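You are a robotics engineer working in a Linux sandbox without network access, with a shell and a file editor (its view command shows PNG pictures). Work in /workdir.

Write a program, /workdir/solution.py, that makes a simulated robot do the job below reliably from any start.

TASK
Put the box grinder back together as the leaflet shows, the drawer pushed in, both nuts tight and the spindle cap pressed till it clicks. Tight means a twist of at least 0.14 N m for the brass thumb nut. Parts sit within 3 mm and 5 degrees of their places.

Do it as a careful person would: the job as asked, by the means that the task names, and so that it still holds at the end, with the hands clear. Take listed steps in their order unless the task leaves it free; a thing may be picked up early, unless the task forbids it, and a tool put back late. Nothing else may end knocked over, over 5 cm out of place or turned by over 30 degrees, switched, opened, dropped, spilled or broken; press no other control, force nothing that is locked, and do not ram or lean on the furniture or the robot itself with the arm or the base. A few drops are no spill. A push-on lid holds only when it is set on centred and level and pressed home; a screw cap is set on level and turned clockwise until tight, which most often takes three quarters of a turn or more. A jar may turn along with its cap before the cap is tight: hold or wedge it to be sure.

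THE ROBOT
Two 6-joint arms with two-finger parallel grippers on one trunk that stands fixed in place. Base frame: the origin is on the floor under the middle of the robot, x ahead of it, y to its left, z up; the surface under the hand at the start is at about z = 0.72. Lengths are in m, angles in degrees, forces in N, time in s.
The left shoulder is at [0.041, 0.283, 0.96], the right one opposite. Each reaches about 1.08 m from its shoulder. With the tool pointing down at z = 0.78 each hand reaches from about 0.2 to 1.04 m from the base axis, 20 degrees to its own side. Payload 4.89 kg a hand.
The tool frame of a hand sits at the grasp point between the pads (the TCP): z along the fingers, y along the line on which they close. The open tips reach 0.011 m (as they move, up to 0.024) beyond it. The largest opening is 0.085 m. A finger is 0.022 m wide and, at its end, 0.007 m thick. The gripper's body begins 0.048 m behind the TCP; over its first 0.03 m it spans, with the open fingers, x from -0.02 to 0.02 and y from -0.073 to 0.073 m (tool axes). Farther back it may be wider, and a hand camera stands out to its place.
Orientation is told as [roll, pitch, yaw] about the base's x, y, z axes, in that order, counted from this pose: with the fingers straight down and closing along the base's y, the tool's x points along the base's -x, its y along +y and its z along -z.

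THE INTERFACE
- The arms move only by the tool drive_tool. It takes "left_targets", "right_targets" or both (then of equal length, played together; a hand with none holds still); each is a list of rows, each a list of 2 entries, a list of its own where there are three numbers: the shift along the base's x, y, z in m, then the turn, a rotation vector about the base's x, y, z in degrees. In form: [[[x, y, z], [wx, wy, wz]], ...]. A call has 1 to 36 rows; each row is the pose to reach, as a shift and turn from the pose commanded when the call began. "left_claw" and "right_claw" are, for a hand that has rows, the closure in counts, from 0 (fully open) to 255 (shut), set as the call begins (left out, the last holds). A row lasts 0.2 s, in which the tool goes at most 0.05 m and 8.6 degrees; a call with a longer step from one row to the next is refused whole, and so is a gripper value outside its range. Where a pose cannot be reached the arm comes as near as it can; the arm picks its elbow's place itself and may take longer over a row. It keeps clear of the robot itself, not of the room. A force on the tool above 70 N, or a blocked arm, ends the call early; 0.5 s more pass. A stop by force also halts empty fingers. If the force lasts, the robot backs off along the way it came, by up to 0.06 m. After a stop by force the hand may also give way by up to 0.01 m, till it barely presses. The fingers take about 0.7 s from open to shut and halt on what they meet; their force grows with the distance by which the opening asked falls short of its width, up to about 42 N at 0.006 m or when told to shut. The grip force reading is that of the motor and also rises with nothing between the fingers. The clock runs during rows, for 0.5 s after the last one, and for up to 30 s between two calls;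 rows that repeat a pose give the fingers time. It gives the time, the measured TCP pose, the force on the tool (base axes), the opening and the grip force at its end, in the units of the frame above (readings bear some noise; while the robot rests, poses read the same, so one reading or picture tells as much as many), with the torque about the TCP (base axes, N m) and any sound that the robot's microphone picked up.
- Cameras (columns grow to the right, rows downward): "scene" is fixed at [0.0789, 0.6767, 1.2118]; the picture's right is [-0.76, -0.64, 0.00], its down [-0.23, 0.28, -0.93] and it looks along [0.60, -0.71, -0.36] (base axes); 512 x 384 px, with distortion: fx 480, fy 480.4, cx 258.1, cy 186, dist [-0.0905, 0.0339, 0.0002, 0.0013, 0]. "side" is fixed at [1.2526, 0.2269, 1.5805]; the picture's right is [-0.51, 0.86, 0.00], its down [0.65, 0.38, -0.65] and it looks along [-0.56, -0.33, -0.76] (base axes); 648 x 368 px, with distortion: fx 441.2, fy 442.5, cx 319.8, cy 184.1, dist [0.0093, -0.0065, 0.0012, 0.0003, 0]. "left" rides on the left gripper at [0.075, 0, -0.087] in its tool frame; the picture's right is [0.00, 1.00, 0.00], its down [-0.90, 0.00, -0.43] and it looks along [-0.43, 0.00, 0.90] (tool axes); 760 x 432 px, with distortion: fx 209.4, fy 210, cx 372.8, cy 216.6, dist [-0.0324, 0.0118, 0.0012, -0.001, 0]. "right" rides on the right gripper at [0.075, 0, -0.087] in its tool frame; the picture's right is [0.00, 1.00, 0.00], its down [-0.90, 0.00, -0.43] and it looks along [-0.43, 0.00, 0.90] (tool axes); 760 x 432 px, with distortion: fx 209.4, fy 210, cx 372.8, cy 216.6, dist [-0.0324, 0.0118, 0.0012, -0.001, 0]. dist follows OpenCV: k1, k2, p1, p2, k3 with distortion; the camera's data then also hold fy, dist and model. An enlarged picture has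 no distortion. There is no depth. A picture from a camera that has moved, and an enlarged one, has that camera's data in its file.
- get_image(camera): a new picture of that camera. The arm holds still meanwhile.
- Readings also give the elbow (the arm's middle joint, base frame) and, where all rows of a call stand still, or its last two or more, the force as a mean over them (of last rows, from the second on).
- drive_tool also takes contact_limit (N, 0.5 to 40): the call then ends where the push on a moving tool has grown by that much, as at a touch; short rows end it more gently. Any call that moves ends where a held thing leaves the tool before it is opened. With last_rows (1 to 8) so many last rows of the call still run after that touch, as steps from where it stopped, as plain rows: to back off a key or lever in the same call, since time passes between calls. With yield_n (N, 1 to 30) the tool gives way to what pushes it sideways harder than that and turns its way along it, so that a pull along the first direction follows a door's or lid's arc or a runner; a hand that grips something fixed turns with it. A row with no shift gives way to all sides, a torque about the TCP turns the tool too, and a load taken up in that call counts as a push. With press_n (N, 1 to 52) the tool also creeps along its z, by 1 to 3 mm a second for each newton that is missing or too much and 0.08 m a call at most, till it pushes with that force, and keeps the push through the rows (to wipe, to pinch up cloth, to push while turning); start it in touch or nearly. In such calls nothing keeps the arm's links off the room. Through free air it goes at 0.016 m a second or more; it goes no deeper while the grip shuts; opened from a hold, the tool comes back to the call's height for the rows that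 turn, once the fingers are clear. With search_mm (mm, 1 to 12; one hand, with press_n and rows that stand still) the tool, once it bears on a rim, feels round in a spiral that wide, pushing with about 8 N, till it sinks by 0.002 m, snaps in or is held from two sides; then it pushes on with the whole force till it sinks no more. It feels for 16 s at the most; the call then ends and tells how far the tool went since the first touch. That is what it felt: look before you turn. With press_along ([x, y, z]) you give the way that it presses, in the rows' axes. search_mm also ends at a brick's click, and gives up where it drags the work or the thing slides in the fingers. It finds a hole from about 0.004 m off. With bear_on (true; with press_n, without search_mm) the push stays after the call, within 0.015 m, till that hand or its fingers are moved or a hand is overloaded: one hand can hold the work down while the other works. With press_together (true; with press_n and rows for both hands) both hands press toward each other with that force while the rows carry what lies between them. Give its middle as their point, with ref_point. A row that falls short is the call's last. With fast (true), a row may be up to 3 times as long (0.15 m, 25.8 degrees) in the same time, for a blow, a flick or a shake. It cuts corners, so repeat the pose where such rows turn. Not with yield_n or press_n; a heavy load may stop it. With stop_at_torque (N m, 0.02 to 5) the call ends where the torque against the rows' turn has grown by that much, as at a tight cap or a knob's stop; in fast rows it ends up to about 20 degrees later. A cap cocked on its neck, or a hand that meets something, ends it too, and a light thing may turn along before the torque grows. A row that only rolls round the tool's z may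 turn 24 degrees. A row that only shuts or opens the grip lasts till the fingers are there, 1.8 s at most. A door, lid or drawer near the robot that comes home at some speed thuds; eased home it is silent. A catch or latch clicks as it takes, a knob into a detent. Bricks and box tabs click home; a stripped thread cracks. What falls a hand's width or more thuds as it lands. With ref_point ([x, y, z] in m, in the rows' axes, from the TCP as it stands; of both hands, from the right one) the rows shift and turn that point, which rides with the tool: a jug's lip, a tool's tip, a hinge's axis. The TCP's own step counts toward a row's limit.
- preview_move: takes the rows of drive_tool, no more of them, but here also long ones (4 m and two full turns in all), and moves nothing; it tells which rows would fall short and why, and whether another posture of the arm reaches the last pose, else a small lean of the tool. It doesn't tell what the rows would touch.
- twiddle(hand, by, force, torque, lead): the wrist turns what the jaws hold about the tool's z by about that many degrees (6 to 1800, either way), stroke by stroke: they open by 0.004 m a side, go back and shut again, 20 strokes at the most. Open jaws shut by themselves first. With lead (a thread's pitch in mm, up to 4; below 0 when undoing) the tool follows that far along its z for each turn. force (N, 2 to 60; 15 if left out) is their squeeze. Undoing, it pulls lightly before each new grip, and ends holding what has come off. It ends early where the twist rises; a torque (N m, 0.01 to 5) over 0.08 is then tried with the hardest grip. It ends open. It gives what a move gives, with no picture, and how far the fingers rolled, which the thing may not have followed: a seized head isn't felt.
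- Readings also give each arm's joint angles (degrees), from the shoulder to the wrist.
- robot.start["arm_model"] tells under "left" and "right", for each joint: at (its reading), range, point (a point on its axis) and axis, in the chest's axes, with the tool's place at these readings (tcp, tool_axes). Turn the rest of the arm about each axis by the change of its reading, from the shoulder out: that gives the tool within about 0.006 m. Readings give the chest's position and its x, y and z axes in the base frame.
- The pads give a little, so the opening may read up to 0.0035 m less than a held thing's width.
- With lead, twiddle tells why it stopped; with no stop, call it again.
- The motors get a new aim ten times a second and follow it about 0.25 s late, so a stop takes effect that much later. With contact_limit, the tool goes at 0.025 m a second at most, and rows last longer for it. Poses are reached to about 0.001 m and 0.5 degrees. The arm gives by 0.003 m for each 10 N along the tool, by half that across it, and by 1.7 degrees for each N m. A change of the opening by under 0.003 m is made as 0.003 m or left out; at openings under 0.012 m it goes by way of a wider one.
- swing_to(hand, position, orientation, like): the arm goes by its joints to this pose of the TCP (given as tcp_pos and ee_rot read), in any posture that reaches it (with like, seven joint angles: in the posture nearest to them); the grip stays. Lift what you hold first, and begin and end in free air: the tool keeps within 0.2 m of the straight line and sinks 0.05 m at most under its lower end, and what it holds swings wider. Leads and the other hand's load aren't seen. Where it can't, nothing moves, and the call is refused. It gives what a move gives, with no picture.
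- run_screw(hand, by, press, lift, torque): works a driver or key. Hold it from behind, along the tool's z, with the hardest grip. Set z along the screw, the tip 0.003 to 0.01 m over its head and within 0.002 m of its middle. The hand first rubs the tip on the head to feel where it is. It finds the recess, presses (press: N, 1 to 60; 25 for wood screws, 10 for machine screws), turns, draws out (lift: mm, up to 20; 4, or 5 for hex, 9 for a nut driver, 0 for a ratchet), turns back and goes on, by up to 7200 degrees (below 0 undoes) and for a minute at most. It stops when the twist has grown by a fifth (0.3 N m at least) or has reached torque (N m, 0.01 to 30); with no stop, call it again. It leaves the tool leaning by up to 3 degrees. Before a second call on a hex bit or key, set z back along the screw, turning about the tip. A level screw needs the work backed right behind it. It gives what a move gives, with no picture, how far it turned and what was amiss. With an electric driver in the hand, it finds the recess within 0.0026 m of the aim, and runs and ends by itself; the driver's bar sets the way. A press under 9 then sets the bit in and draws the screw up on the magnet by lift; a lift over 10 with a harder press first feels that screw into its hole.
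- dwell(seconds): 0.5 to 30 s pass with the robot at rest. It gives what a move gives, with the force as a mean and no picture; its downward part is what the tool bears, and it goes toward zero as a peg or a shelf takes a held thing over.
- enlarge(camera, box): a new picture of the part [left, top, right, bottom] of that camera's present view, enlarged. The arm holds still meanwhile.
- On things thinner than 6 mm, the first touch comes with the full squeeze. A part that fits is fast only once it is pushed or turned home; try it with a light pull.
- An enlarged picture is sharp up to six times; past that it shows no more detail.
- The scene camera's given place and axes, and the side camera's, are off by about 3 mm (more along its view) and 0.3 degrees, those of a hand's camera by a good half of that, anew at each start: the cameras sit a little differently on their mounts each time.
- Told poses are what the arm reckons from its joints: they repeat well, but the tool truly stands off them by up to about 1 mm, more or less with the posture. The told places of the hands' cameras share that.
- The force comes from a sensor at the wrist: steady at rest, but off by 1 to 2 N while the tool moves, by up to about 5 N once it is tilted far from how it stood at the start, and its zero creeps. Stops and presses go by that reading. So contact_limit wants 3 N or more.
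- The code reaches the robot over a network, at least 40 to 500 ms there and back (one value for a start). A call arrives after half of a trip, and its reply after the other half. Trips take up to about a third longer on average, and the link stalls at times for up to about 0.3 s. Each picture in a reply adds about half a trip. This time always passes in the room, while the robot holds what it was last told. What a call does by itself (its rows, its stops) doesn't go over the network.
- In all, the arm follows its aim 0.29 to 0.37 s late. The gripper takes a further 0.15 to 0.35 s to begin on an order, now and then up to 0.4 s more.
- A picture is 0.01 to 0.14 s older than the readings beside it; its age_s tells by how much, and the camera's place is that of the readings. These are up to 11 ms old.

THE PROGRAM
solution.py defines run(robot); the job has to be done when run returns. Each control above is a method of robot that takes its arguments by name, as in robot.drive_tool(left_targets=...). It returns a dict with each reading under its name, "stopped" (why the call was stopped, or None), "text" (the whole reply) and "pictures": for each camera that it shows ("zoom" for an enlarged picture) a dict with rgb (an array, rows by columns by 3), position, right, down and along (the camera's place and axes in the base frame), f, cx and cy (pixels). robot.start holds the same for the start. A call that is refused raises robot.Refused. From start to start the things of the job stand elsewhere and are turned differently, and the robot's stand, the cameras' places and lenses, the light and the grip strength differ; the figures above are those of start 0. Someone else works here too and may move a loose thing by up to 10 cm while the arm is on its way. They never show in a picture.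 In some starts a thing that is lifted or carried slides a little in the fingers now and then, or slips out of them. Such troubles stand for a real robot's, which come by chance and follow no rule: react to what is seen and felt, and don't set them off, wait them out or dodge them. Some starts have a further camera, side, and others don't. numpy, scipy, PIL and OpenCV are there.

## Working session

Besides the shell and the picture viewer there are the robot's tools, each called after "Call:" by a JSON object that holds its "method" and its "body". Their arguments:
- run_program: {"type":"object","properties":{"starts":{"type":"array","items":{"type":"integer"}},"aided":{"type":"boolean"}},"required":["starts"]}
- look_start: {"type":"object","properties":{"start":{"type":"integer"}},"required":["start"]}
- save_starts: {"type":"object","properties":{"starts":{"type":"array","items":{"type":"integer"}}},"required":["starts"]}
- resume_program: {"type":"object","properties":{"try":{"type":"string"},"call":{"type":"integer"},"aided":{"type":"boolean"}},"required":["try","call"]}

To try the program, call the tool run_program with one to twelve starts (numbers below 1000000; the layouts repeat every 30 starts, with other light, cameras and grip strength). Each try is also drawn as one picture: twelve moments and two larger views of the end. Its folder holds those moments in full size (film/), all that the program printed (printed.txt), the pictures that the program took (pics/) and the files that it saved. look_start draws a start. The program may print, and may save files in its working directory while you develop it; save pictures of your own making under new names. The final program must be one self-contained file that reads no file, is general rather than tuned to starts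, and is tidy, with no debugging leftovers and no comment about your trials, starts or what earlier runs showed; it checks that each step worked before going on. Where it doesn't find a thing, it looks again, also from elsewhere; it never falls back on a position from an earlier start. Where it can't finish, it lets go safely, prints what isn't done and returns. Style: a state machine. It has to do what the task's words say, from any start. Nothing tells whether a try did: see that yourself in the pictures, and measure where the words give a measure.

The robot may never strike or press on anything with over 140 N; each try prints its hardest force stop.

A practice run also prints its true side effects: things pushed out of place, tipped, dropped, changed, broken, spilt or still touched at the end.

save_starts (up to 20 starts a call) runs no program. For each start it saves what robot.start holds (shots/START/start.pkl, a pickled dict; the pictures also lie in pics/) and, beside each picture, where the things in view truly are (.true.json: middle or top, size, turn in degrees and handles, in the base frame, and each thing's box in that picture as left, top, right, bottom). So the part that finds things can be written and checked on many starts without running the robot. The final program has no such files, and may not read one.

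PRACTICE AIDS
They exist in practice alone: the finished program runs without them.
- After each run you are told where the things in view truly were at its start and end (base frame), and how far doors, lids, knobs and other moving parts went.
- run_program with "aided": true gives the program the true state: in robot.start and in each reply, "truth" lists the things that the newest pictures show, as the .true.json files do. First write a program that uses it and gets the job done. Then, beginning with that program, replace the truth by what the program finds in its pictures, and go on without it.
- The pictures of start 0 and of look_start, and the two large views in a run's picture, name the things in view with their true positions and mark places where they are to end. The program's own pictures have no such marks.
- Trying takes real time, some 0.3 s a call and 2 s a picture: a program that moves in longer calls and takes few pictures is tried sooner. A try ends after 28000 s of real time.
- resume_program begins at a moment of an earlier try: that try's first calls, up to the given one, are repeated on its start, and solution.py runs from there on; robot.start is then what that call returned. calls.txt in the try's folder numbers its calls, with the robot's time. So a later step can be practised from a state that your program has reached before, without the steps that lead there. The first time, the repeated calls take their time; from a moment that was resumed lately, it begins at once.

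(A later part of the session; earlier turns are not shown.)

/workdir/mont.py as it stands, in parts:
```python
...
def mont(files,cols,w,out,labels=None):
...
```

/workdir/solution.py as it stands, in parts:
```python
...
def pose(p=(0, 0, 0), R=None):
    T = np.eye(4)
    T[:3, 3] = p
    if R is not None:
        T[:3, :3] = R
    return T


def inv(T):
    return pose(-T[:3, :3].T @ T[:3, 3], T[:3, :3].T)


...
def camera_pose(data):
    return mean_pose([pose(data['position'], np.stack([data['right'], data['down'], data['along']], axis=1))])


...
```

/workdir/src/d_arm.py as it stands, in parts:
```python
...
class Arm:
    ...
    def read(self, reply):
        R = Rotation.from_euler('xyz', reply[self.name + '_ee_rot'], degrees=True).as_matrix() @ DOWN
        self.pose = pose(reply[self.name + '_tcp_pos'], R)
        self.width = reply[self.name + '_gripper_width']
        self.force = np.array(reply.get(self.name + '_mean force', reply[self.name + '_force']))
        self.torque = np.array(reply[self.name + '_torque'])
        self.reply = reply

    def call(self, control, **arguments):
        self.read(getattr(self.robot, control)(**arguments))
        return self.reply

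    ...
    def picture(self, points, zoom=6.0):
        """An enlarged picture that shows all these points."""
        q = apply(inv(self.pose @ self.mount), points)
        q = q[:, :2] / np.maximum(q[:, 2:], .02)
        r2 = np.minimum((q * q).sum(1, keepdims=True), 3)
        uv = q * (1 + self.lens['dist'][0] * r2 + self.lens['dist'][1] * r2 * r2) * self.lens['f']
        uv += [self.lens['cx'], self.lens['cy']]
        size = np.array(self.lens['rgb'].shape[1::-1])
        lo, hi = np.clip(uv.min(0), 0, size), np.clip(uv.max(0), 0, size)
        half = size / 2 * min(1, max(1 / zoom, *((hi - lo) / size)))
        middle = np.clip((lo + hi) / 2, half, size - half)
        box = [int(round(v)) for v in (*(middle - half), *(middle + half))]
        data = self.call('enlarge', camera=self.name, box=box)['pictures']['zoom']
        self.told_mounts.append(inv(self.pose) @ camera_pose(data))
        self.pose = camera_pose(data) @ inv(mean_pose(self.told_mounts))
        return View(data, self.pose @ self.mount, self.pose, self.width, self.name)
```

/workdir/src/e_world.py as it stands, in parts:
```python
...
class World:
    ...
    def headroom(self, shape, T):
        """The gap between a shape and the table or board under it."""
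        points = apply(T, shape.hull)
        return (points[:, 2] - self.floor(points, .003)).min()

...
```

```bash
cd /workdir && python3 - <<'E'
s=open('src/d_arm.py').read()
s=s.replace("""        data = self.call('enlarge', camera=self.name, box=box)['pictures']['zoom']
        self.told_mounts.append(inv(self.pose) @ camera_pose(data))
""","""        data = self.robot.enlarge(camera=self.name, box=box)['pictures']['zoom']
        self.told_mounts.append(inv(self.reading) @ camera_pose(data))
""")
s=s.replace("self.pose = pose(reply[self.name + '_tcp_pos'], R)","self.pose = self.reading = pose(reply[self.name + '_tcp_pos'], R)")
open('src/d_arm.py','w').write(s)
E
cat > build.sh <<'E'
#!/bin/bash
# usage: build.sh [extra files]  -> solution.py
cd /workdir; cat src/[a-z]_*.py "$@" > solution.py; python3 -c "import ast;ast.parse(open('solution.py').read())"
E
chmod +x build.sh; ./build.sh exp/collect.py; cat exp/meas.py
```

```text
import sys,pickle; sys.path[:0]=['src','.']
from a_geom import *
np.set_printoptions(precision=2,suppress=True,linewidth=170)
class V:
    def __init__(s,z):
        s.z=z; s.T=pose(z['position'],np.stack([z['right'],z['down'],z['along']],1))
        u,_,vt=np.linalg.svd(s.T[:3,:3]); s.T[:3,:3]=u@vt
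        s.f=z['f']; s.c=np.array([z['cx'],z['cy']]); s.rgb=z['rgb']
        s.im=cv2.GaussianBlur(np.log(z['rgb'].astype(np.float32)+12),(0,0),.8)
    def proj(s,P,T=None):
        q=apply(inv(s.T if T is None else T),P); return q[:,:2]/q[:,2:]*s.f+s.c
def match(v,uv,n,rng):
    k=np.arange(-rng-2,rng+2.1,.5); t=n[:,::-1]*[1,-1]
    acc=0
    for a in(-2,0,2):
        m=(uv[:,None]+k[None,:,None]*n[:,None]+a*t[:,None]).astype(np.float32)
        acc=acc+cv2.remap(v.im,m[...,0],m[...,1],cv2.INTER_LINEAR,borderMode=cv2.BORDER_REPLICATE)/3
    g=np.linalg.norm(acc[:,2:]-acc[:,:-2],axis=2); k=k[1:-1]
    pk=(g[:,1:-1]>=g[:,2:])&(g[:,1:-1]>g[:,:-2]); sc=np.where(pk,np.minimum(g[:,1:-1],.25)*np.exp(-.5*(k[1:-1]/(.5*rng))**2),0)
    j=sc.argmax(1)+1; i=np.arange(len(j)); a,b,c=g[i,j-1],g[i,j],g[i,j+1]
    d=k[j]+.25*(a-c)/np.minimum(a-2*b+c,-1e-6)
    return d,np.clip((b-.02)/.08,0,1)*(sc.max(1)>0)
def ex(x): return pose(x[:3]*MM,turn(x[3:]))
def draw(v,items,T=None,scale=1):
    im=v.rgb[...,::-1].copy(); im=cv2.resize(im,None,fx=scale,fy=scale)
    T=v.T if T is None else T
    for sh,P in items:
        p,t=sh.edges(apply(inv(P),T[:3,3]))
        for u in v.proj(apply(P,p),T): cv2.circle(im,tuple(np.round(((u+.5)*scale-.5)*8).astype(int)),7,(255,255,0),-1,cv2.LINE_AA,3)
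    return im
def fitdims(make,dims,free,P,views,rngs=(14,10,7,5,4,3,3),camprior=(.5,.1),poseprior=(3,3,.3,.3,.3,3),dimprior=2.):
    dims=dict(dims); C=[v.T.copy() for v in views]; nf=len(free); tot=np.zeros(nf+6+6*len(views))
    for rng in rngs:
        Js,rs,ws=[],[],[]
        sh=make(**dims); 
        pert=[make(**{**dims,k:dims[k]+.01}) for k in free]
        for vi,v in enumerate(views):
            eye=apply(inv(P),C[vi][:3,3])
            al=lambda s:np.vstack([s.lines]+s.outline(eye))
            L=al(sh); way=unit(eye-L[:,:3]); seen=~sh.hides(L[:,:3]+.15*MM*L[:,6:]+.5*MM*way,eye)&(np.abs((way*L[:,3:6]).sum(1))<.97)
            uv=v.proj(apply(P,L[:,:3]),C[vi]); seen&=(uv>5).all(1)&(uv<np.array(v.rgb.shape[1::-1])-5).all(1)
            L=L[seen];uv=uv[seen]; t=unit(v.proj(apply(P,L[:,:3]+1e-4*L[:,3:6]),C[vi])-uv); n=t[:,::-1]*[1,-1]
            d,w=match(v,uv,n,rng); J=np.zeros((len(d),len(tot)))
            for j,s2 in enumerate(pert):
                L2=al(s2)
                if len(L2)==len(seen): J[:,j]=((v.proj(apply(P,L2[seen,:3]),C[vi])-uv)*n).sum(1)/.01
            for j in range(6):
                e=np.zeros(6);e[j]=.01
                J[:,nf+j]=((v.proj(apply(P@ex(e),L[:,:3]),C[vi])-uv)*n).sum(1)/.01
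                J[:,nf+6+6*vi+j]=((v.proj(apply(P,L[:,:3]),C[vi]@ex(e))-uv)*n).sum(1)/.01
            Js.append(J);rs.append(d);ws.append(w)
        J,r,w=np.vstack(Js),np.hstack(rs),np.hstack(ws)
        pr=1/np.array([dimprior]*nf+list(poseprior)+([camprior[0]]*3+[camprior[1]]*3)*len(views))**2
        x=np.zeros(len(tot))
        for it in range(6):
            e=r-J@x; W=w/(1+(e/(rng/4))**2)/9
            x=np.linalg.solve(J.T@(J*W[:,None])+np.diag(pr),J.T@(W*r)-pr*tot)
        tot+=x
        for j,k in enumerate(free): dims[k]+=x[j]
        P=P@ex(x[nf:nf+6]); C=[c@ex(x[nf+6+6*i:nf+12+6*i]) for i,c in enumerate(C)]
    sd=np.sqrt(np.diag(np.linalg.inv(J.T@(J*W[:,None])+np.diag(pr))))
    print(' '.join(f'{k}={dims[k]:.2f}'+('?' if sd[j]>.5 else '') for j,k in enumerate(free)),'| pose',tot[nf:nf+6])
    return dims,P,C
def box(a=62,zb=8,b=52,zt=58,top=66,s=48,rb=8.5,hb=76,rs=3,hs=92,ri=20.5,ro=27.5,hc=76,gap=15,rh=3.3,sx=9,s0=6,s1=12,ow=36,oh=50):
    S=Shape(2.5).block(0,-a,a,-a,a,0,zb).block(0,-a,a,-a,a,zt,top).block(0,-b,-ow,-b,b,zb,zt).block(0,ow,b,-b,b,zb,zt).block(0,-ow,ow,b-10,b,zb,zt,False).block(0,-ow,ow,-b,b,oh,zt)
    for k in(-1,1): S.rod(1,rb,top,hb,(k*s,k*s,0)).rod(2,rs,hb,hs,(k*s,k*s,0)).rectangle(-sx,sx,k*s0,k*s1,top)
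    return S.lathe(1,[(ri,top),(ro,top),(ro,hc),(ri,hc)],gap=gap).circle((0,0,top),rh).done()
def ring(ri=12.8,ro=20,h=20,l=26,w=4.5,hl=8):
    return Shape(1.5).lathe(0,[(ri,0),(ro,0),(ro,h),(ri,h)]).block(0,19,l,-w,w,0,hl).block(0,-19,-l,-w,w,0,hl).done()
def drawer(w=35,back=54,fr=-31,t=4,h=39,fw=42,f0=-38,fh=43,kz=22,kr=8,k0=46,k1=59,sr=4,z0=0,fz=0):
    S=Shape(2.5).block(0,-w,w,fr,back,z0,4,False).block(0,-w,-w+t,fr,back,z0,h).block(0,w-t,w,fr,back,z0,h).block(0,-w,w,back-t,back,z0,h).block(0,-w,w,fr,fr+t,z0,h).block(0,-fw,fw,f0,fr,fz,fh)
    return S.lathe(1,[(0,-f0),(sr,-f0),(sr,k0),(kr,k0),(kr,k1-2),(kr-2,k1),(0,k1)],(0,0,kz),-Y).done()
def crank(a=9,hh=12,q=3.3,aw=6,az=3,ae=78,kx=72,kr=11,k0=4,k1=27,kt=30,ktr=8,a0=0):
    return Shape(1.5).block(0,-a,a,-a,a,0,hh).rectangle(-q,q,-q,q,hh).rectangle(-q,q,-q,q,0,-1).block(0,a,ae,-aw,aw,a0,az).lathe(1,[(0,k0),(kr,k0),(kr,k1),(ktr,kt),(0,kt)],(kx,0,0)).done()
def nut(r=10.8,h=14,rh=3.3,rb=7,hb=4):
    return Shape(1.2).lathe(0,[(rh,0),(rb,0),(rb,hb),(r,hb),(r,h),(rh,h)]).done()
def cap(r=9,h1=9.5,r2=8.5,h2=13,h=16,rh=2.2):
    return Shape(1.2).lathe(0,[(rh,0),(r,0),(r,h1),(r2,h2),(4,h-.7),(0,h),(0,9),(rh,9)],smooth=(4,)).done()
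def hopper(l=79,w=9,t=3,hx=68,hr=3.7,r0=23,h0=10,r1=37.5,h=37,ri=34,rt=19,bw=5,bh=37,br=8.5,bi=4.2,bt=44):
    S=Shape(2).block(0,r0-2,l,-w,w,0,t).block(0,2-r0,-l,-w,w,0,t).circle((hx,0,t),hr).circle((-hx,0,t),hr).lathe(0,[(rt,0),(r0,0),(r0,h0),(r1,h),(ri,h),(rt,h0)])
    return S.block(0,br-1,ri,-bw,bw,bh-5,bh).block(0,1-br,-ri,-bw,bw,bh-5,bh).lathe(1,[(bi,32),(br,32),(br,bt),(bi,bt)]).done()
def spindle(rp=2.5,h0=6,rc=12,h1=11,r2=7,h2=26,rs=6.3,h3=50,rj=3.9,h4=61,q=3,h5=77,rt=2.2,h6=87):
    return Shape(1.5).rod(0,rp,0,h0).lathe(1,[(0,h0),(rc,h0),(rc,h1),(r2,h2),(0,h2)]).lathe(0,[(0,h2),(rs,h2),(rs,h3),(rj,h3),(rj,h4),(0,h4)]).block(0,-q,q,-q,q,h4,h5).rod(0,rt,h5,h6).done()
def defaults(f):
    import inspect; return {k:p.default for k,p in inspect.signature(f).parameters.items()}
if __name__=='__main__':
    from mont import mont
    L=pickle.load(open('runs/006_start9/log.pkl','rb')); ims=[]
    for f,idx,P,fixed in [(box,[0,1,2,3,4],pose((.755,.007,.729),turn(76*Z)),'ow oh a'),(ring,[5,6,7],pose((.628,-.101,.729),turn(-169*Z)),''),
        (drawer,[8,9,10],pose((.691,-.228,.729),turn(-169*Z))@pose((0,.003,0)),'fr'),(crank,[11,12,13],pose((.883,-.297,.729),turn(-90*Z))@pose((-.0375,0,0)),''),
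        (nut,[14,15],pose((.722,-.368,.729)),''),(cap,[16,17],pose((.84,-.352,.729)),'rh'),(hopper,[18,19,20],pose((.825,.175,.729)),''),(spindle,[21,22],pose((.942,.062,.72),turn(81*Z)),'')]:
        vs=[V(L[i]) for i in idx]; d=defaults(f); print(f.__name__)
        _,P,C=fitdims(f,d,[],P,vs,(30,20,12,8),camprior=(1,.15))
        for v,c in zip(vs,C): v.T=c
        d,P,C=fitdims(f,d,[k for k in d if k not in fixed.split()],P,vs,camprior=(.5,.1))
        ims.append(draw(vs[1],[(f(**d),P)],C[1]))
    mont(ims,2,760,'v/a.png')
```

Call:
{"method": "run_program", "body": {"starts": [30], "aided": true}}

```text
start 30: the program crashed; ended at 15 s after 16 calls; force stops 0; side effects: none; picture: runs/009_start30/film.png
truly, at the start (base frame, m): grinder box middle [0.677, -0.042, 0.775], turned -23.0 degrees; grounds drawer middle [0.554, -0.185, 0.749], turned -88.0 degrees; burr ring middle [0.555, 0.205, 0.735], turned -66.0 degrees; burr spindle middle [0.878, -0.105, 0.764], turned 61.0 degrees; grinder hopper middle [0.775, 0.275, 0.751], turned 0.0 degrees; grinder crank middle [0.873, -0.304, 0.732], turned 73.0 degrees; brass thumb nut middle [0.672, -0.263, 0.736], turned -78.0 degrees; brass thumb nut middle [0.677, -0.199, 0.736], turned 132.0 degrees; spindle cap middle [0.784, -0.273, 0.737], turned 165.0 degrees; grey work board middle [0.715, 0.03, 0.73], turned -90.0 degrees
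truly, at the end (base frame, m): grinder box middle [0.677, -0.042, 0.775], turned -23.0 degrees; grounds drawer middle [0.554, -0.185, 0.749], turned -88.0 degrees; burr ring middle [0.555, 0.205, 0.735], turned -66.0 degrees; burr spindle middle [0.878, -0.105, 0.764], turned 61.0 degrees; grinder hopper middle [0.775, 0.275, 0.751], turned 0.0 degrees; grinder crank middle [0.873, -0.304, 0.732], turned 73.0 degrees; brass thumb nut middle [0.672, -0.263, 0.736], turned -78.0 degrees; brass thumb nut middle [0.677, -0.199, 0.736], turned 132.0 degrees; spindle cap middle [0.784, -0.273, 0.737], turned 165.0 degrees; blue shorts middle [0.826, 0.483, 0.752], its own corners (two of the hem, then the upper outer ends) [[0.813, 0.437, 0.721], [0.939, 0.449, 0.721], [0.944, 0.557, 0.726], [0.813, 0.583, 0.723]], the middle of its top edge [0.903, 0.508, 0.721], 18% lying open; leaflet middle [0.995, -0.35, 0.853], turned -90.0 degrees; grey work board middle [0.715, 0.03, 0.73], turned -90.0 degrees
truly, parts that move: sandwich press switch turns from -7 (shut) to 7 (open) degrees: -7 at the start, -7 to -7 on the way, -7 at the end; sandwich press plate turns from 0 (shut) to 100 (open) degrees: -0 at the start, -0 to -0 on the way, -0 at the end; kitchen scale tare button slides from 0 (shut) to 2 (open) mm: -0 at the start, -0 to -0 on the way, -0 at the end
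Traceback (most recent call last):
  File "solution.py", line 674, in run
    W.travel(L,park[L])
    ~~~~~~~~^^^^^^^^^^^
  File "solution.py", line 642, in travel
    path = self.route(arm, goal, max(arm.width, opening or 0))
  File "solution.py", line 627, in route
    ends = [(T[:3, 3], gap(T)) for T in (start, goal)]
                       ~~~^^^
  File "solution.py", line 614, in gap
    return min(gaps + [self.headroom(load[0], T @ load[1])] * bool(load))
                                     ~~~~^^^
TypeError: 'NoneType' object is not subscriptable
```

```bash
cd /workdir && python3 - <<'E'
s=open('src/e_world.py').read()
s=s.replace("return min(gaps + [self.headroom(load[0], T @ load[1])] * bool(load))","return min(gaps + ([self.headroom(load[0], T @ load[1])] if load else []))")
open('src/e_world.py','w').write(s)
E
./build.sh exp/collect.py
```

```text
(no output)
```

Call:
{"method": "run_program", "body": {"starts": [30], "aided": true}}

```text
start 30: the program ran to its end; ended at 70 s after 54 calls; force stops 0; side effects: none; picture: runs/010_start30/film.png
truly, at the start (base frame, m): grinder box middle [0.677, -0.042, 0.775], turned -23.0 degrees; grounds drawer middle [0.554, -0.185, 0.749], turned -88.0 degrees; burr ring middle [0.555, 0.205, 0.735], turned -66.0 degrees; burr spindle middle [0.878, -0.105, 0.764], turned 61.0 degrees; grinder hopper middle [0.775, 0.275, 0.751], turned 0.0 degrees; grinder crank middle [0.873, -0.304, 0.732], turned 73.0 degrees; brass thumb nut middle [0.672, -0.263, 0.736], turned -78.0 degrees; brass thumb nut middle [0.677, -0.199, 0.736], turned 132.0 degrees; spindle cap middle [0.784, -0.273, 0.737], turned 165.0 degrees; grey work board middle [0.715, 0.03, 0.73], turned -90.0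 degrees
truly, at the end (base frame, m): grinder box middle [0.677, -0.042, 0.775], turned -23.0 degrees; grounds drawer middle [0.554, -0.185, 0.749], turned -88.0 degrees; burr ring middle [0.555, 0.205, 0.735], turned -66.0 degrees; burr spindle middle [0.878, -0.105, 0.764], turned 61.0 degrees; grinder hopper middle [0.775, 0.275, 0.751], turned 0.0 degrees; grinder crank middle [0.873, -0.304, 0.732], turned 73.0 degrees; brass thumb nut middle [0.672, -0.263, 0.736], turned -78.0 degrees; brass thumb nut middle [0.677, -0.199, 0.736], turned 132.0 degrees; spindle cap middle [0.784, -0.273, 0.737], turned 165.0 degrees; blue shorts middle [0.826, 0.483, 0.752], its own corners (two of the hem, then the upper outer ends) [[0.813, 0.437, 0.721], [0.939, 0.449, 0.721], [0.944, 0.557, 0.726], [0.813, 0.583, 0.723]], the middle of its top edge [0.903, 0.508, 0.721], 18% lying open; sandwich press switch middle [0.62, -0.709, 0.928], turned to -7.0 degrees (shut -7.0, open 7.0); grey work board middle [0.715, 0.03, 0.73], turned -90.0 degrees
truly, parts that move: sandwich press switch turns from -7 (shut) to 7 (open) degrees: -7 at the start, -7 to -7 on the way, -7 at the end; kitchen scale tare button slides from 0 (shut) to 2 (open) mm: -0 at the start, -0 to -0 on the way, -0 at the end
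0.1
```

Call:
{"method": "run_program", "body": {"starts": [32,34,35,36,42,45,49,50,53,54,55], "aided": true}}

```text
start 32: the program ran to its end; ended at 76 s after 54 calls; force stops 0; side effects: none; picture: runs/011_start32/film.png
truly, at the start (base frame, m): grinder box middle [0.773, 0.013, 0.775], turned 173.0 degrees; grounds drawer middle [0.725, -0.219, 0.751], turned 168.0 degrees; burr ring middle [0.631, 0.083, 0.739], turned -99.0 degrees; burr spindle middle [0.942, -0.16, 0.764], turned 156.0 degrees; grinder hopper middle [0.825, 0.175, 0.751], turned 0.0 degrees; grinder crank middle [0.871, -0.351, 0.744], turned -106.0 degrees; brass thumb nut middle [0.66, -0.357, 0.736], turned 65.0 degrees; brass thumb nut middle [0.733, -0.387, 0.73], turned 156.0 degrees; spindle cap middle [0.802, -0.36, 0.737], turned 143.0 degrees; grey work board middle [0.765, -0.07, 0.73], turned -90.0 degrees
truly, at the end (base frame, m): grinder box middle [0.773, 0.013, 0.775], turned 173.0 degrees; grounds drawer middle [0.725, -0.219, 0.751], turned 168.0 degrees; burr ring middle [0.631, 0.083, 0.739], turned -99.0 degrees; burr spindle middle [0.942, -0.16, 0.764], turned 156.0 degrees; grinder hopper middle [0.825, 0.175, 0.751], turned 0.0 degrees; grinder crank middle [0.871, -0.351, 0.744], turned -106.0 degrees; brass thumb nut middle [0.66, -0.357, 0.736], turned 65.0 degrees; brass thumb nut middle [0.733, -0.387, 0.73], turned 156.0 degrees; spindle cap middle [0.802, -0.36, 0.737], turned 143.0 degrees; blue shorts middle [0.876, 0.383, 0.752], its own corners (two of the hem, then the upper outer ends) [[0.863, 0.337, 0.721], [0.989, 0.349, 0.721], [0.994, 0.457, 0.726], [0.863, 0.483, 0.723]], the middle of its top edge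 [0.953, 0.408, 0.721], 18% lying open; grey work board middle [0.765, -0.07, 0.73], turned -90.0 degrees
truly, parts that move: sandwich press switch turns from -7 (shut) to 7 (open) degrees: -7 at the start, -7 to -7 on the way, -7 at the end
0.1

start 34: the program ran to its end; ended at 67 s after 54 calls; force stops 0; side effects: none; picture: runs/011_start34/film.png
truly, at the start (base frame, m): grinder box middle [0.764, -0.006, 0.775], turned -2.0 degrees; grounds drawer middle [0.666, -0.162, 0.751], turned -114.0 degrees; burr ring middle [0.674, 0.227, 0.739], turned 108.0 degrees; burr spindle middle [0.936, 0.028, 0.772], turned 43.0 degrees; grinder hopper middle [0.875, 0.175, 0.751], turned 0.0 degrees; grinder crank middle [0.83, -0.4, 0.735], turned -159.0 degrees; brass thumb nut middle [0.743, -0.398, 0.731], turned 7.0 degrees; brass thumb nut middle [0.924, -0.389, 0.728], turned 2.0 degrees; spindle cap middle [0.897, -0.293, 0.737], turned -118.0 degrees; grey work board middle [0.815, -0.07, 0.73], turned -90.0 degrees
truly, at the end (base frame, m): grinder box middle [0.764, -0.006, 0.775], turned -2.0 degrees; grounds drawer middle [0.666, -0.162, 0.751], turned -114.0 degrees; burr ring middle [0.674, 0.227, 0.739], turned 108.0 degrees; burr spindle middle [0.936, 0.028, 0.772], turned 43.0 degrees; grinder hopper middle [0.875, 0.175, 0.751], turned 0.0 degrees; grinder crank middle [0.83, -0.4, 0.735], turned -159.0 degrees; brass thumb nut middle [0.743, -0.398, 0.731], turned 7.0 degrees; brass thumb nut middle [0.924, -0.389, 0.728], turned 2.0 degrees; spindle cap middle [0.897, -0.293, 0.737], turned -118.0 degrees; blue shorts middle [0.926, 0.383, 0.752], its own corners (two of the hem, then the upper outer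 ends) [[0.913, 0.337, 0.721], [1.039, 0.349, 0.721], [1.044, 0.457, 0.726], [0.913, 0.483, 0.723]], the middle of its top edge [1.003, 0.408, 0.721], 18% lying open; grey work board middle [0.815, -0.07, 0.73], turned -90.0 degrees
0.0

start 35: the program ran to its end; ended at 64 s after 54 calls; force stops 0; side effects: none; picture: runs/011_start35/film.png
truly, at the start (base frame, m): grinder box middle [0.822, 0.108, 0.775], turned 145.0 degrees; grounds drawer middle [0.75, -0.065, 0.751], turned -88.0 degrees; burr ring middle [0.718, 0.273, 0.739], turned 77.0 degrees; burr spindle middle [1.028, 0.078, 0.728], turned 92.0 degrees; grinder hopper middle [0.861, 0.328, 0.751], turned 2.0 degrees; grinder crank middle [0.832, -0.245, 0.742], turned 89.0 degrees; brass thumb nut middle [0.933, -0.178, 0.736], turned 36.0 degrees; brass thumb nut middle [0.732, -0.205, 0.736], turned -19.0 degrees; spindle cap middle [0.892, -0.211, 0.737], turned 120.0 degrees
truly, at the end (base frame, m): grinder box middle [0.822, 0.108, 0.775], turned 145.0 degrees; grounds drawer middle [0.75, -0.065, 0.751], turned -88.0 degrees; burr ring middle [0.718, 0.273, 0.739], turned 77.0 degrees; burr spindle middle [1.028, 0.078, 0.728], turned 92.0 degrees; grinder hopper middle [0.861, 0.328, 0.751], turned 2.0 degrees; grinder crank middle [0.832, -0.245, 0.742], turned 89.0 degrees; brass thumb nut middle [0.933, -0.178, 0.736], turned 36.0 degrees; brass thumb nut middle [0.732, -0.205, 0.736], turned -19.0 degrees; spindle cap middle [0.892, -0.211, 0.737], turned 120.0 degrees; blue shorts middle [0.926, 0.533, 0.752], its own corners (two of the hem, then the upper outer ends) [[0.913, 0.487, 0.721], [1.039, 0.499, 0.721], [1.045, 0.607, 0.726], [0.913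, 0.633, 0.723]], the middle of its top edge [1.003, 0.558, 0.721], 18% lying open; grey work board middle [0.808, 0.081, 0.73], turned -88.0 degrees
truly, parts that move: sandwich press switch turns from -7 (shut) to 7 (open) degrees: -7 at the start, -7 to -7 on the way, -7 at the end; sandwich press plate turns from 0 (shut) to 100 (open) degrees: -0 at the start, -0 to -0 on the way, -0 at the end; kitchen scale tare button slides from 0 (shut) to 2 (open) mm: -0 at the start, -0 to -0 on the way, -0 at the end
0.0

start 36: the program ran to its end; ended at 55 s after 54 calls; force stops 0; side effects: none; picture: runs/011_start36/film.png
truly, at the start (base frame, m): grinder box middle [0.764, -0.046, 0.775], turned -29.0 degrees; grounds drawer middle [0.604, -0.271, 0.75], turned -123.0 degrees; burr ring middle [0.613, 0.069, 0.737], turned -63.0 degrees; burr spindle middle [0.984, -0.171, 0.728], turned 102.0 degrees; grinder hopper middle [0.825, 0.175, 0.751], turned 0.0 degrees; grinder crank middle [0.88, -0.341, 0.744], turned 73.0 degrees; brass thumb nut middle [0.72, -0.315, 0.736], turned -90.0 degrees; brass thumb nut middle [0.755, -0.297, 0.736], turned -95.0 degrees; spindle cap middle [0.809, -0.417, 0.728], turned -27.0 degrees; sandwich press switch middle [0.67, -0.809, 0.928], turned to -7.0 degrees (shut -7.0, open 7.0)
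truly, at the end (base frame, m): grinder box middle [0.764, -0.046, 0.775], turned -29.0 degrees; grounds drawer middle [0.604, -0.271, 0.75], turned -123.0 degrees; burr ring middle [0.613, 0.069, 0.737], turned -63.0 degrees; burr spindle middle [0.984, -0.171, 0.728], turned 102.0 degrees; grinder hopper middle [0.825, 0.175, 0.751], turned 0.0 degrees; grinder crank middle [0.88, -0.341, 0.744], turned 73.0 degrees; brass thumb nut middle [0.72, -0.315, 0.736], turned -90.0 degrees; brass thumb nut middle [0.755, -0.297, 0.736], turned -95.0 degrees; spindle cap middle [0.809, -0.417, 0.728], turned -27.0 degrees; blue shorts middle [0.876, 0.384, 0.752], its own corners (two of the hem, then the upper outer ends) [[0.863, 0.337, 0.721], [0.989, 0.349, 0.721], [0.994, 0.458, 0.726], [0.863, 0.483, 0.723]], the middle of its top edge [0.953, 0.408, 0.721], 18% lying open; grey work board middle [0.765, -0.07, 0.73], turned -90.0 degrees
truly, parts that move: sandwich press switch turns from -7 (shut) to 7 (open) degrees: -7 at the start, -7 to -7 on the way, -7 at the end; kitchen scale tare button slides from 0 (shut) to 2 (open) mm: -0 at the start, -0 to -0 on the way, -0 at the end; green mailer tuck flap turns from 90 (shut) to 0 (open) degrees: -0 at the start, -0 to -0 on the way, -0 at the end
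0.1

start 42: the program ran to its end; ended at 58 s after 54 calls; force stops 0; side effects: none; picture: runs/011_start42/film.png
truly, at the start (base frame, m): grinder box middle [0.766, 0.152, 0.775], turned -89.0 degrees; grounds drawer middle [0.681, -0.027, 0.751], turned 82.0 degrees; burr ring middle [0.642, 0.132, 0.739], turned -78.0 degrees; burr spindle middle [0.97, 0.219, 0.728], turned 110.0 degrees; grinder hopper middle [0.825, 0.325, 0.751], turned 0.0 degrees; grinder crank middle [0.764, -0.282, 0.735], turned 12.0 degrees; brass thumb nut middle [0.635, -0.218, 0.736], turned 176.0 degrees; brass thumb nut middle [0.868, -0.224, 0.736], turned -68.0 degrees; spindle cap middle [0.809, -0.202, 0.737], turned 5.0 degrees; blue shorts middle [0.876, 0.533, 0.752], its own corners (two of the hem, then the upper outer ends) [[0.863, 0.487, 0.721], [0.989, 0.499, 0.721], [0.995, 0.607, 0.726], [0.863, 0.633, 0.723]], the middle of its top edge [0.953, 0.558, 0.721], 18% lying open; grey work board middle [0.765, 0.08, 0.73], turned -90.0 degrees
truly, at the end (base frame, m): grinder box middle [0.766, 0.152, 0.775], turned -89.0 degrees; grounds drawer middle [0.681, -0.027, 0.751], turned 82.0 degrees; burr ring middle [0.642, 0.132, 0.739], turned -78.0 degrees; burr spindle middle [0.97, 0.219, 0.728], turned 110.0 degrees; grinder hopper middle [0.825, 0.325, 0.751], turned 0.0 degrees; grinder crank middle [0.764, -0.282, 0.735], turned 12.0 degrees; brass thumb nut middle [0.635, -0.218, 0.736], turned 176.0 degrees; brass thumb nut middle [0.868, -0.224, 0.736], turned -68.0 degrees; spindle cap middle [0.809, -0.202, 0.737], turned 5.0 degrees; blue shorts middle [0.876, 0.533, 0.752], its own corners (two of the hem, then the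 upper outer ends) [[0.863, 0.487, 0.721], [0.989, 0.499, 0.721], [0.995, 0.607, 0.726], [0.863, 0.633, 0.723]], the middle of its top edge [0.953, 0.558, 0.721], 18% lying open; sandwich press switch middle [0.67, -0.659, 0.928], turned to -7.0 degrees (shut -7.0, open 7.0); grey work board middle [0.765, 0.08, 0.73], turned -90.0 degrees
truly, parts that move: sandwich press switch turns from -7 (shut) to 7 (open) degrees: -7 at the start, -7 to -7 on the way, -7 at the end; sandwich press plate turns from 0 (shut) to 100 (open) degrees: -0 at the start, -0 to -0 on the way, -0 at the end
0.1

start 45: the program ran to its end; ended at 51 s after 54 calls; force stops 0; side effects: none; picture: runs/011_start45/film.png
truly, at the start (base frame, m): grinder box middle [0.678, 0.117, 0.775], turned 97.0 degrees; grounds drawer middle [0.692, -0.046, 0.751], turned 3.0 degrees; burr ring middle [0.642, 0.361, 0.739], turned -133.0 degrees; burr spindle middle [0.76, 0.26, 0.772], turned -112.0 degrees; grinder hopper middle [0.777, 0.337, 0.751], turned 1.0 degrees; grinder crank middle [0.836, -0.183, 0.744], turned 97.0 degrees; brass thumb nut middle [0.628, -0.179, 0.736], turned -51.0 degrees; brass thumb nut middle [0.668, -0.237, 0.731], turned -5.0 degrees; spindle cap middle [0.775, -0.185, 0.737], turned -103.0 degrees; blue shorts middle [0.826, 0.533, 0.752], its own corners (two of the hem, then the upper outer ends) [[0.813, 0.487, 0.721], [0.939, 0.499, 0.721], [0.945, 0.607, 0.726], [0.813, 0.633, 0.723]], the middle of its top edge [0.903, 0.558, 0.721], 18% lying open
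truly, at the end (base frame, m): grinder box middle [0.678, 0.117, 0.775], turned 97.0 degrees; grounds drawer middle [0.692, -0.046, 0.751], turned 3.0 degrees; burr ring middle [0.642, 0.361, 0.739], turned -133.0 degrees; burr spindle middle [0.76, 0.26, 0.772], turned -112.0 degrees; grinder hopper middle [0.777, 0.337, 0.751], turned 1.0 degrees; grinder crank middle [0.836, -0.183, 0.744], turned 97.0 degrees; brass thumb nut middle [0.628, -0.179, 0.736], turned -51.0 degrees; brass thumb nut middle [0.668, -0.237, 0.731], turned -5.0 degrees; spindle cap middle [0.775, -0.185, 0.737], turned -103.0 degrees; blue shorts middle [0.826, 0.533, 0.752], its own corners (two of the hem, then the upper outer ends) [[0.813, 0.487, 0.721], [0.939, 0.499, 0.721], [0.945, 0.607, 0.726], [0.813, 0.633, 0.723]], the middle of its top edge [0.903, 0.558, 0.721], 18% lying open; sandwich press switch middle [0.62, -0.659, 0.928], turned to -7.0 degrees (shut -7.0, open 7.0); grey work board middle [0.722, 0.09, 0.73], turned -89.0 degrees; sandwich press plate middle [0.73, -0.773, 0.993], turned to -0.0 degrees (shut 0.0, open 100.0)
truly, parts that move: sandwich press switch turns from -7 (shut) to 7 (open) degrees: -7 at the start, -7 to -7 on the way, -7 at the end; sandwich press plate turns from 0 (shut) to 100 (open) degrees: -0 at the start, -0 to -0 on the way, -0 at the end
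0.1

start 49: the program ran to its end; ended at 64 s after 54 calls; force stops 0; side effects: none; picture: runs/011_start49/film.png
truly, at the start (base frame, m): grinder box middle [0.788, 0.036, 0.775], turned 122.0 degrees; grounds drawer middle [0.702, -0.115, 0.751], turned -90.0 degrees; burr ring middle [0.614, 0.044, 0.738], turned 10.0 degrees; burr spindle middle [0.985, 0.037, 0.728], turned -86.0 degrees; grinder hopper middle [0.825, 0.275, 0.751], turned 0.0 degrees; grinder crank middle [0.65, -0.198, 0.744], turned 2.0 degrees; brass thumb nut middle [0.686, -0.253, 0.736], turned 123.0 degrees; brass thumb nut middle [0.872, -0.216, 0.736], turned 29.0 degrees; spindle cap middle [0.827, -0.298, 0.729], turned 12.0 degrees; sandwich press switch middle [0.67, -0.709, 0.928], turned to -7.0 degrees (shut -7.0, open 7.0); grey work board middle [0.765, 0.03, 0.73], turned -90.0 degrees; leaflet middle [1.034, -0.356, 0.853], turned -92.0 degrees; sandwich press plate middle [0.78, -0.823, 0.993], turned to -0.0 degrees (shut 0.0, open 100.0)
truly, at the end (base frame, m): grinder box middle [0.788, 0.036, 0.775], turned 122.0 degrees; grounds drawer middle [0.702, -0.115, 0.751], turned -90.0 degrees; burr ring middle [0.614, 0.044, 0.738], turned 10.0 degrees; burr spindle middle [0.985, 0.037, 0.728], turned -86.0 degrees; grinder hopper middle [0.825, 0.275, 0.751], turned 0.0 degrees; grinder crank middle [0.65, -0.198, 0.744], turned 2.0 degrees; brass thumb nut middle [0.686, -0.253, 0.736], turned 123.0 degrees; brass thumb nut middle [0.872, -0.216, 0.736], turned 29.0 degrees; spindle cap middle [0.827, -0.298, 0.729], turned 12.0 degrees; blue shorts middle [0.876, 0.483, 0.752], its own corners (two of the hem, then the upper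 outer ends) [[0.863, 0.437, 0.721], [0.989, 0.449, 0.721], [0.994, 0.557, 0.726], [0.863, 0.583, 0.723]], the middle of its top edge [0.953, 0.508, 0.721], 18% lying open; sandwich press switch middle [0.67, -0.709, 0.928], turned to -7.0 degrees (shut -7.0, open 7.0); grey work board middle [0.765, 0.03, 0.73], turned -90.0 degrees
truly, parts that move: sandwich press switch turns from -7 (shut) to 7 (open) degrees: -7 at the start, -7 to -7 on the way, -7 at the end; sandwich press plate turns from 0 (shut) to 100 (open) degrees: -0 at the start, -0 to -0 on the way, -0 at the end; kitchen scale tare button slides from 0 (shut) to 2 (open) mm: -0 at the start, -0 to -0 on the way, -0 at the end
0.1

start 50: the program ran to its end; ended at 66 s after 54 calls; force stops 0; side effects: none; picture: runs/011_start50/film.png
truly, at the start (base frame, m): grinder box middle [0.677, -0.01, 0.775], turned 179.0 degrees; grounds drawer middle [0.648, -0.169, 0.751], turned -43.0 degrees; burr ring middle [0.665, 0.249, 0.735], turned 15.0 degrees; burr spindle middle [0.969, -0.132, 0.728], turned 87.0 degrees; grinder hopper middle [0.825, 0.175, 0.751], turned 0.0 degrees; grinder crank middle [0.938, -0.326, 0.73], turned -98.0 degrees; brass thumb nut middle [0.843, -0.461, 0.727], turned 155.0 degrees; brass thumb nut middle [0.624, -0.342, 0.736], turned 20.0 degrees; spindle cap middle [0.863, -0.344, 0.737], turned 2.0 degrees; grey work board middle [0.765, -0.07, 0.73], turned -90.0 degrees; blue shorts middle [0.876, 0.384, 0.752], its own corners (two of the hem, then the upper outer ends) [[0.863, 0.337, 0.721], [0.989, 0.349, 0.721], [0.994, 0.458, 0.726], [0.863, 0.483, 0.723]], the middle of its top edge [0.953, 0.408, 0.721], 18% lying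 open
truly, at the end (base frame, m): grinder box middle [0.677, -0.01, 0.775], turned 179.0 degrees; grounds drawer middle [0.648, -0.169, 0.751], turned -43.0 degrees; burr ring middle [0.665, 0.249, 0.735], turned 15.0 degrees; burr spindle middle [0.969, -0.132, 0.728], turned 87.0 degrees; grinder hopper middle [0.825, 0.175, 0.751], turned 0.0 degrees; grinder crank middle [0.938, -0.326, 0.73], turned -98.0 degrees; brass thumb nut middle [0.843, -0.461, 0.727], turned 155.0 degrees; brass thumb nut middle [0.624, -0.342, 0.736], turned 20.0 degrees; spindle cap middle [0.863, -0.344, 0.737], turned 2.0 degrees; blue shorts middle [0.876, 0.384, 0.752], its own corners (two of the hem, then the upper outer ends) [[0.863, 0.337, 0.721], [0.989, 0.349, 0.721], [0.994, 0.458, 0.726], [0.863, 0.483, 0.723]], the middle of its top edge [0.953, 0.408, 0.721], 18% lying open; grey work board middle [0.765, -0.07, 0.73], turned -90.0 degrees
truly, parts that move: sandwich press switch turns from -7 (shut) to 7 (open) degrees: -7 at the start, -7 to -7 on the way, -7 at the end; sandwich press plate turns from 0 (shut) to 100 (open) degrees: -0 at the start, -0 to -0 on the way, -0 at the end
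0.1

start 53: the program ran to its end; ended at 62 s after 54 calls; force stops 0; side effects: none; picture: runs/011_start53/film.png
truly, at the start (base frame, m): grinder box middle [0.774, -0.117, 0.775], turned -55.0 degrees; grounds drawer middle [0.61, -0.27, 0.75], turned -78.0 degrees; burr ring middle [0.642, -0.044, 0.739], turned 123.0 degrees; burr spindle middle [0.746, 0.053, 0.772], turned -48.0 degrees; grinder hopper middle [0.825, 0.175, 0.751], turned 0.0 degrees; grinder crank middle [0.88, -0.403, 0.741], turned 101.0 degrees; brass thumb nut middle [0.706, -0.345, 0.736], turned -23.0 degrees; brass thumb nut middle [0.926, -0.297, 0.731], turned 91.0 degrees; spindle cap middle [0.797, -0.405, 0.728], turned -13.0 degrees
truly, at the end (base frame, m): grinder box middle [0.774, -0.117, 0.775], turned -55.0 degrees; grounds drawer middle [0.61, -0.27, 0.75], turned -78.0 degrees; burr ring middle [0.642, -0.044, 0.739], turned 123.0 degrees; burr spindle middle [0.746, 0.053, 0.772], turned -48.0 degrees; grinder hopper middle [0.825, 0.175, 0.751], turned 0.0 degrees; grinder crank middle [0.88, -0.403, 0.741], turned 101.0 degrees; brass thumb nut middle [0.706, -0.345, 0.736], turned -23.0 degrees; brass thumb nut middle [0.926, -0.297, 0.731], turned 91.0 degrees; spindle cap middle [0.797, -0.405, 0.728], turned -13.0 degrees; blue shorts middle [0.876, 0.384, 0.752], its own corners (two of the hem, then the upper outer ends) [[0.863, 0.337, 0.721], [0.989, 0.349, 0.721], [0.994, 0.458, 0.726], [0.863, 0.483, 0.723]], the middle of its top edge [0.953, 0.408, 0.721], 18% lying open; grey work board middle [0.765, -0.07, 0.73], turned -90.0 degrees
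truly, parts that move: sandwich press switch turns from -7 (shut) to 7 (open) degrees: -7 at the start, -7 to -7 on the way, -7 at the end; kitchen scale tare button slides from 0 (shut) to 2 (open) mm: -0 at the start, -0 to -0 on the way, -0 at the end
0.1

start 54: the program ran to its end; ended at 71 s after 54 calls; force stops 0; side effects: none; picture: runs/011_start54/film.png
truly, at the start (base frame, m): grinder box middle [0.77, 0.063, 0.775], turned 130.0 degrees; grounds drawer middle [0.622, -0.108, 0.751], turned 12.0 degrees; burr ring middle [0.658, 0.251, 0.739], turned 12.0 degrees; burr spindle middle [0.922, 0.09, 0.764], turned 48.0 degrees; grinder hopper middle [0.825, 0.275, 0.751], turned 0.0 degrees; grinder crank middle [0.751, -0.301, 0.741], turned 77.0 degrees; brass thumb nut middle [0.763, -0.215, 0.736], turned 18.0 degrees; brass thumb nut middle [0.62, -0.321, 0.727], turned -84.0 degrees; spindle cap middle [0.821, -0.234, 0.737], turned -117.0 degrees; blue shorts middle [0.876, 0.483, 0.752], its own corners (two of the hem, then the upper outer ends) [[0.863, 0.437, 0.721], [0.989, 0.449, 0.721], [0.994, 0.557, 0.726], [0.863, 0.583, 0.723]], the middle of its top edge [0.953, 0.508, 0.721], 18% lying open
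truly, at the end (base frame, m): grinder box middle [0.77, 0.063, 0.775], turned 130.0 degrees; grounds drawer middle [0.622, -0.108, 0.751], turned 12.0 degrees; burr ring middle [0.658, 0.251, 0.739], turned 12.0 degrees; burr spindle middle [0.922, 0.09, 0.764], turned 48.0 degrees; grinder hopper middle [0.825, 0.275, 0.751], turned 0.0 degrees; grinder crank middle [0.751, -0.301, 0.741], turned 77.0 degrees; brass thumb nut middle [0.763, -0.215, 0.736], turned 18.0 degrees; brass thumb nut middle [0.62, -0.321, 0.727], turned -84.0 degrees; spindle cap middle [0.821, -0.234, 0.737], turned -117.0 degrees; blue shorts middle [0.876, 0.483, 0.752], its own corners (two of the hem, then the upper outer ends) [[0.863, 0.437, 0.721], [0.989, 0.449, 0.721], [0.994, 0.557, 0.726], [0.863, 0.583, 0.723]], the middle of its top edge [0.953, 0.508, 0.721], 18% lying open; sandwich press switch middle [0.67, -0.709, 0.928], turned to -7.0 degrees (shut -7.0, open 7.0); grey work board middle [0.765, 0.03, 0.73], turned -90.0 degrees
truly, parts that move: sandwich press switch turns from -7 (shut) to 7 (open) degrees: -7 at the start, -7 to -7 on the way, -7 at the end; sandwich press plate turns from 0 (shut) to 100 (open) degrees: -0 at the start, -0 to -0 on the way, -0 at the end
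0.0

start 55: the program ran to its end; ended at 67 s after 54 calls; force stops 0; side effects: none; picture: runs/011_start55/film.png
truly, at the start (base frame, m): grinder box middle [0.798, -0.068, 0.775], turned -91.0 degrees; grounds drawer middle [0.753, -0.212, 0.751], turned -91.0 degrees; burr ring middle [0.678, -0.003, 0.739], turned 17.0 degrees; burr spindle middle [0.893, -0.041, 0.772], turned 34.0 degrees; grinder hopper middle [0.883, 0.175, 0.751], turned -1.0 degrees; grinder crank middle [0.728, -0.29, 0.744], turned 165.0 degrees; brass thumb nut middle [0.812, -0.363, 0.736], turned 122.0 degrees; brass thumb nut middle [0.703, -0.356, 0.736], turned -27.0 degrees; spindle cap middle [0.857, -0.407, 0.728], turned 160.0 degrees
truly, at the end (base frame, m): grinder box middle [0.798, -0.068, 0.775], turned -91.0 degrees; grounds drawer middle [0.753, -0.212, 0.751], turned -91.0 degrees; burr ring middle [0.678, -0.003, 0.739], turned 17.0 degrees; burr spindle middle [0.893, -0.041, 0.772], turned 34.0 degrees; grinder hopper middle [0.883, 0.175, 0.751], turned -1.0 degrees; grinder crank middle [0.728, -0.29, 0.744], turned 165.0 degrees; brass thumb nut middle [0.812, -0.363, 0.736], turned 122.0 degrees; brass thumb nut middle [0.703, -0.356, 0.736], turned -27.0 degrees; spindle cap middle [0.857, -0.407, 0.728], turned 160.0 degrees; blue shorts middle [0.926, 0.384, 0.752], its own corners (two of the hem, then the upper outer ends) [[0.913, 0.337, 0.721], [1.039, 0.349, 0.721], [1.044, 0.458, 0.726], [0.913, 0.483, 0.723]], the middle of its top edge [1.003, 0.408, 0.721], 18% lying open; grey work board middle [0.818, -0.069, 0.73], turned -91.0 degrees
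truly, parts that move: sandwich press switch turns from -7 (shut) to 7 (open) degrees: -7 at the start, -7 to -7 on the way, -7 at the end; kitchen scale tare button slides from 0 (shut) to 2 (open) mm: -0 at the start, -0 to -0 on the way, -0 at the end
0.1
```

```bash
ls /workdir/runs
```

```text
003_start0
004_start9
005_start9
006_start9
007_start9
008_start30
008_start34
008_start35
009_start30
010_start30
011_start32
011_start34
011_start35
011_start36
011_start42
011_start45
011_start49
011_start50
011_start53
011_start54
011_start55
```

```bash
cd /workdir
cat > exp/ds.py <<'E'
import pickle,glob,cv2,numpy as np
RUNS={int(d.split('start')[-1]):d for d in sorted(glob.glob('/workdir/runs/01[0-2]_start*'))}
NAMES={'grinder box':'box','grounds drawer':'drawer','burr ring':'ring','burr spindle':'spindle','grinder hopper':'hopper','brass thumb nut':'nut','grinder crank':'crank','spindle cap':'cap'}
def load(s):
    d=RUNS[s]; L=pickle.load(open(d+'/log.pkl','rb')); fs=sorted(glob.glob(d+'/pics/*_zoom.png'))
    assert len(fs)==len(L['log']),(len(fs),len(L['log']))
    for f,l in zip(fs,L['log']): l['data']['rgb']=np.ascontiguousarray(cv2.imread(f)[...,::-1]); l['file']=f
    return L['log'],L['truth']
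E
python3 - <<'E'
import sys; sys.path[:0]=['exp','.']
from ds import *; from mont import mont
log,tr=load(36)
print([(l['tag'],l['hand'],round(l['data']['f'])) for l in log]); print(tr[0],tr[1])
mont([l['file'] for l in log if l['tag'] in('survey','fingers')],3,640,'v/a.png')
mont([l['file'] for l in log if l['tag'] not in('survey','fingers')],4,480,'v/b.png')
E
```

```text
[('fingers', 'left', 1052), ('survey', 'left', 421), ('fingers', 'right', 1073), ('survey', 'right', 421), ('fingers', 'left', 523), ('survey', 'left', 421), ('fingers', 'right', 534), ('survey', 'right', 421), ('survey', 'left', 421), ('survey', 'right', 421), ('survey', 'left', 421), ('survey', 'right', 421), ('cap', 'right', 1214), ('cap', 'right', 1239), ('crank', 'right', 715), ('crank', 'right', 782), ('nut', 'right', 1214), ('nut', 'right', 1239), ('nut', 'right', 1214), ('nut', 'right', 1239), ('drawer', 'right', 573), ('drawer', 'right', 617), ('spindle', 'right', 777), ('spindle', 'right', 847), ('box', 'right', 462), ('box', 'right', 490), ('ring', 'left', 1006), ('ring', 'left', 1122), ('hopper', 'left', 517), ('hopper', 'left', 557)]
{'name': 'grinder box', 'centre': [0.764, -0.046, 0.775], 'size': [0.124, 0.124, 0.093], 'yaw': -29.0, 'tilt': 0, 'foot_top_z': [0.729, 0.822]} {'name': 'grounds drawer', 'centre': [0.604, -0.271, 0.75], 'size': [0.084, 0.113, 0.045], 'yaw': -123.0, 'tilt': 8, 'foot_top_z': [0.718, 0.781]}
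```

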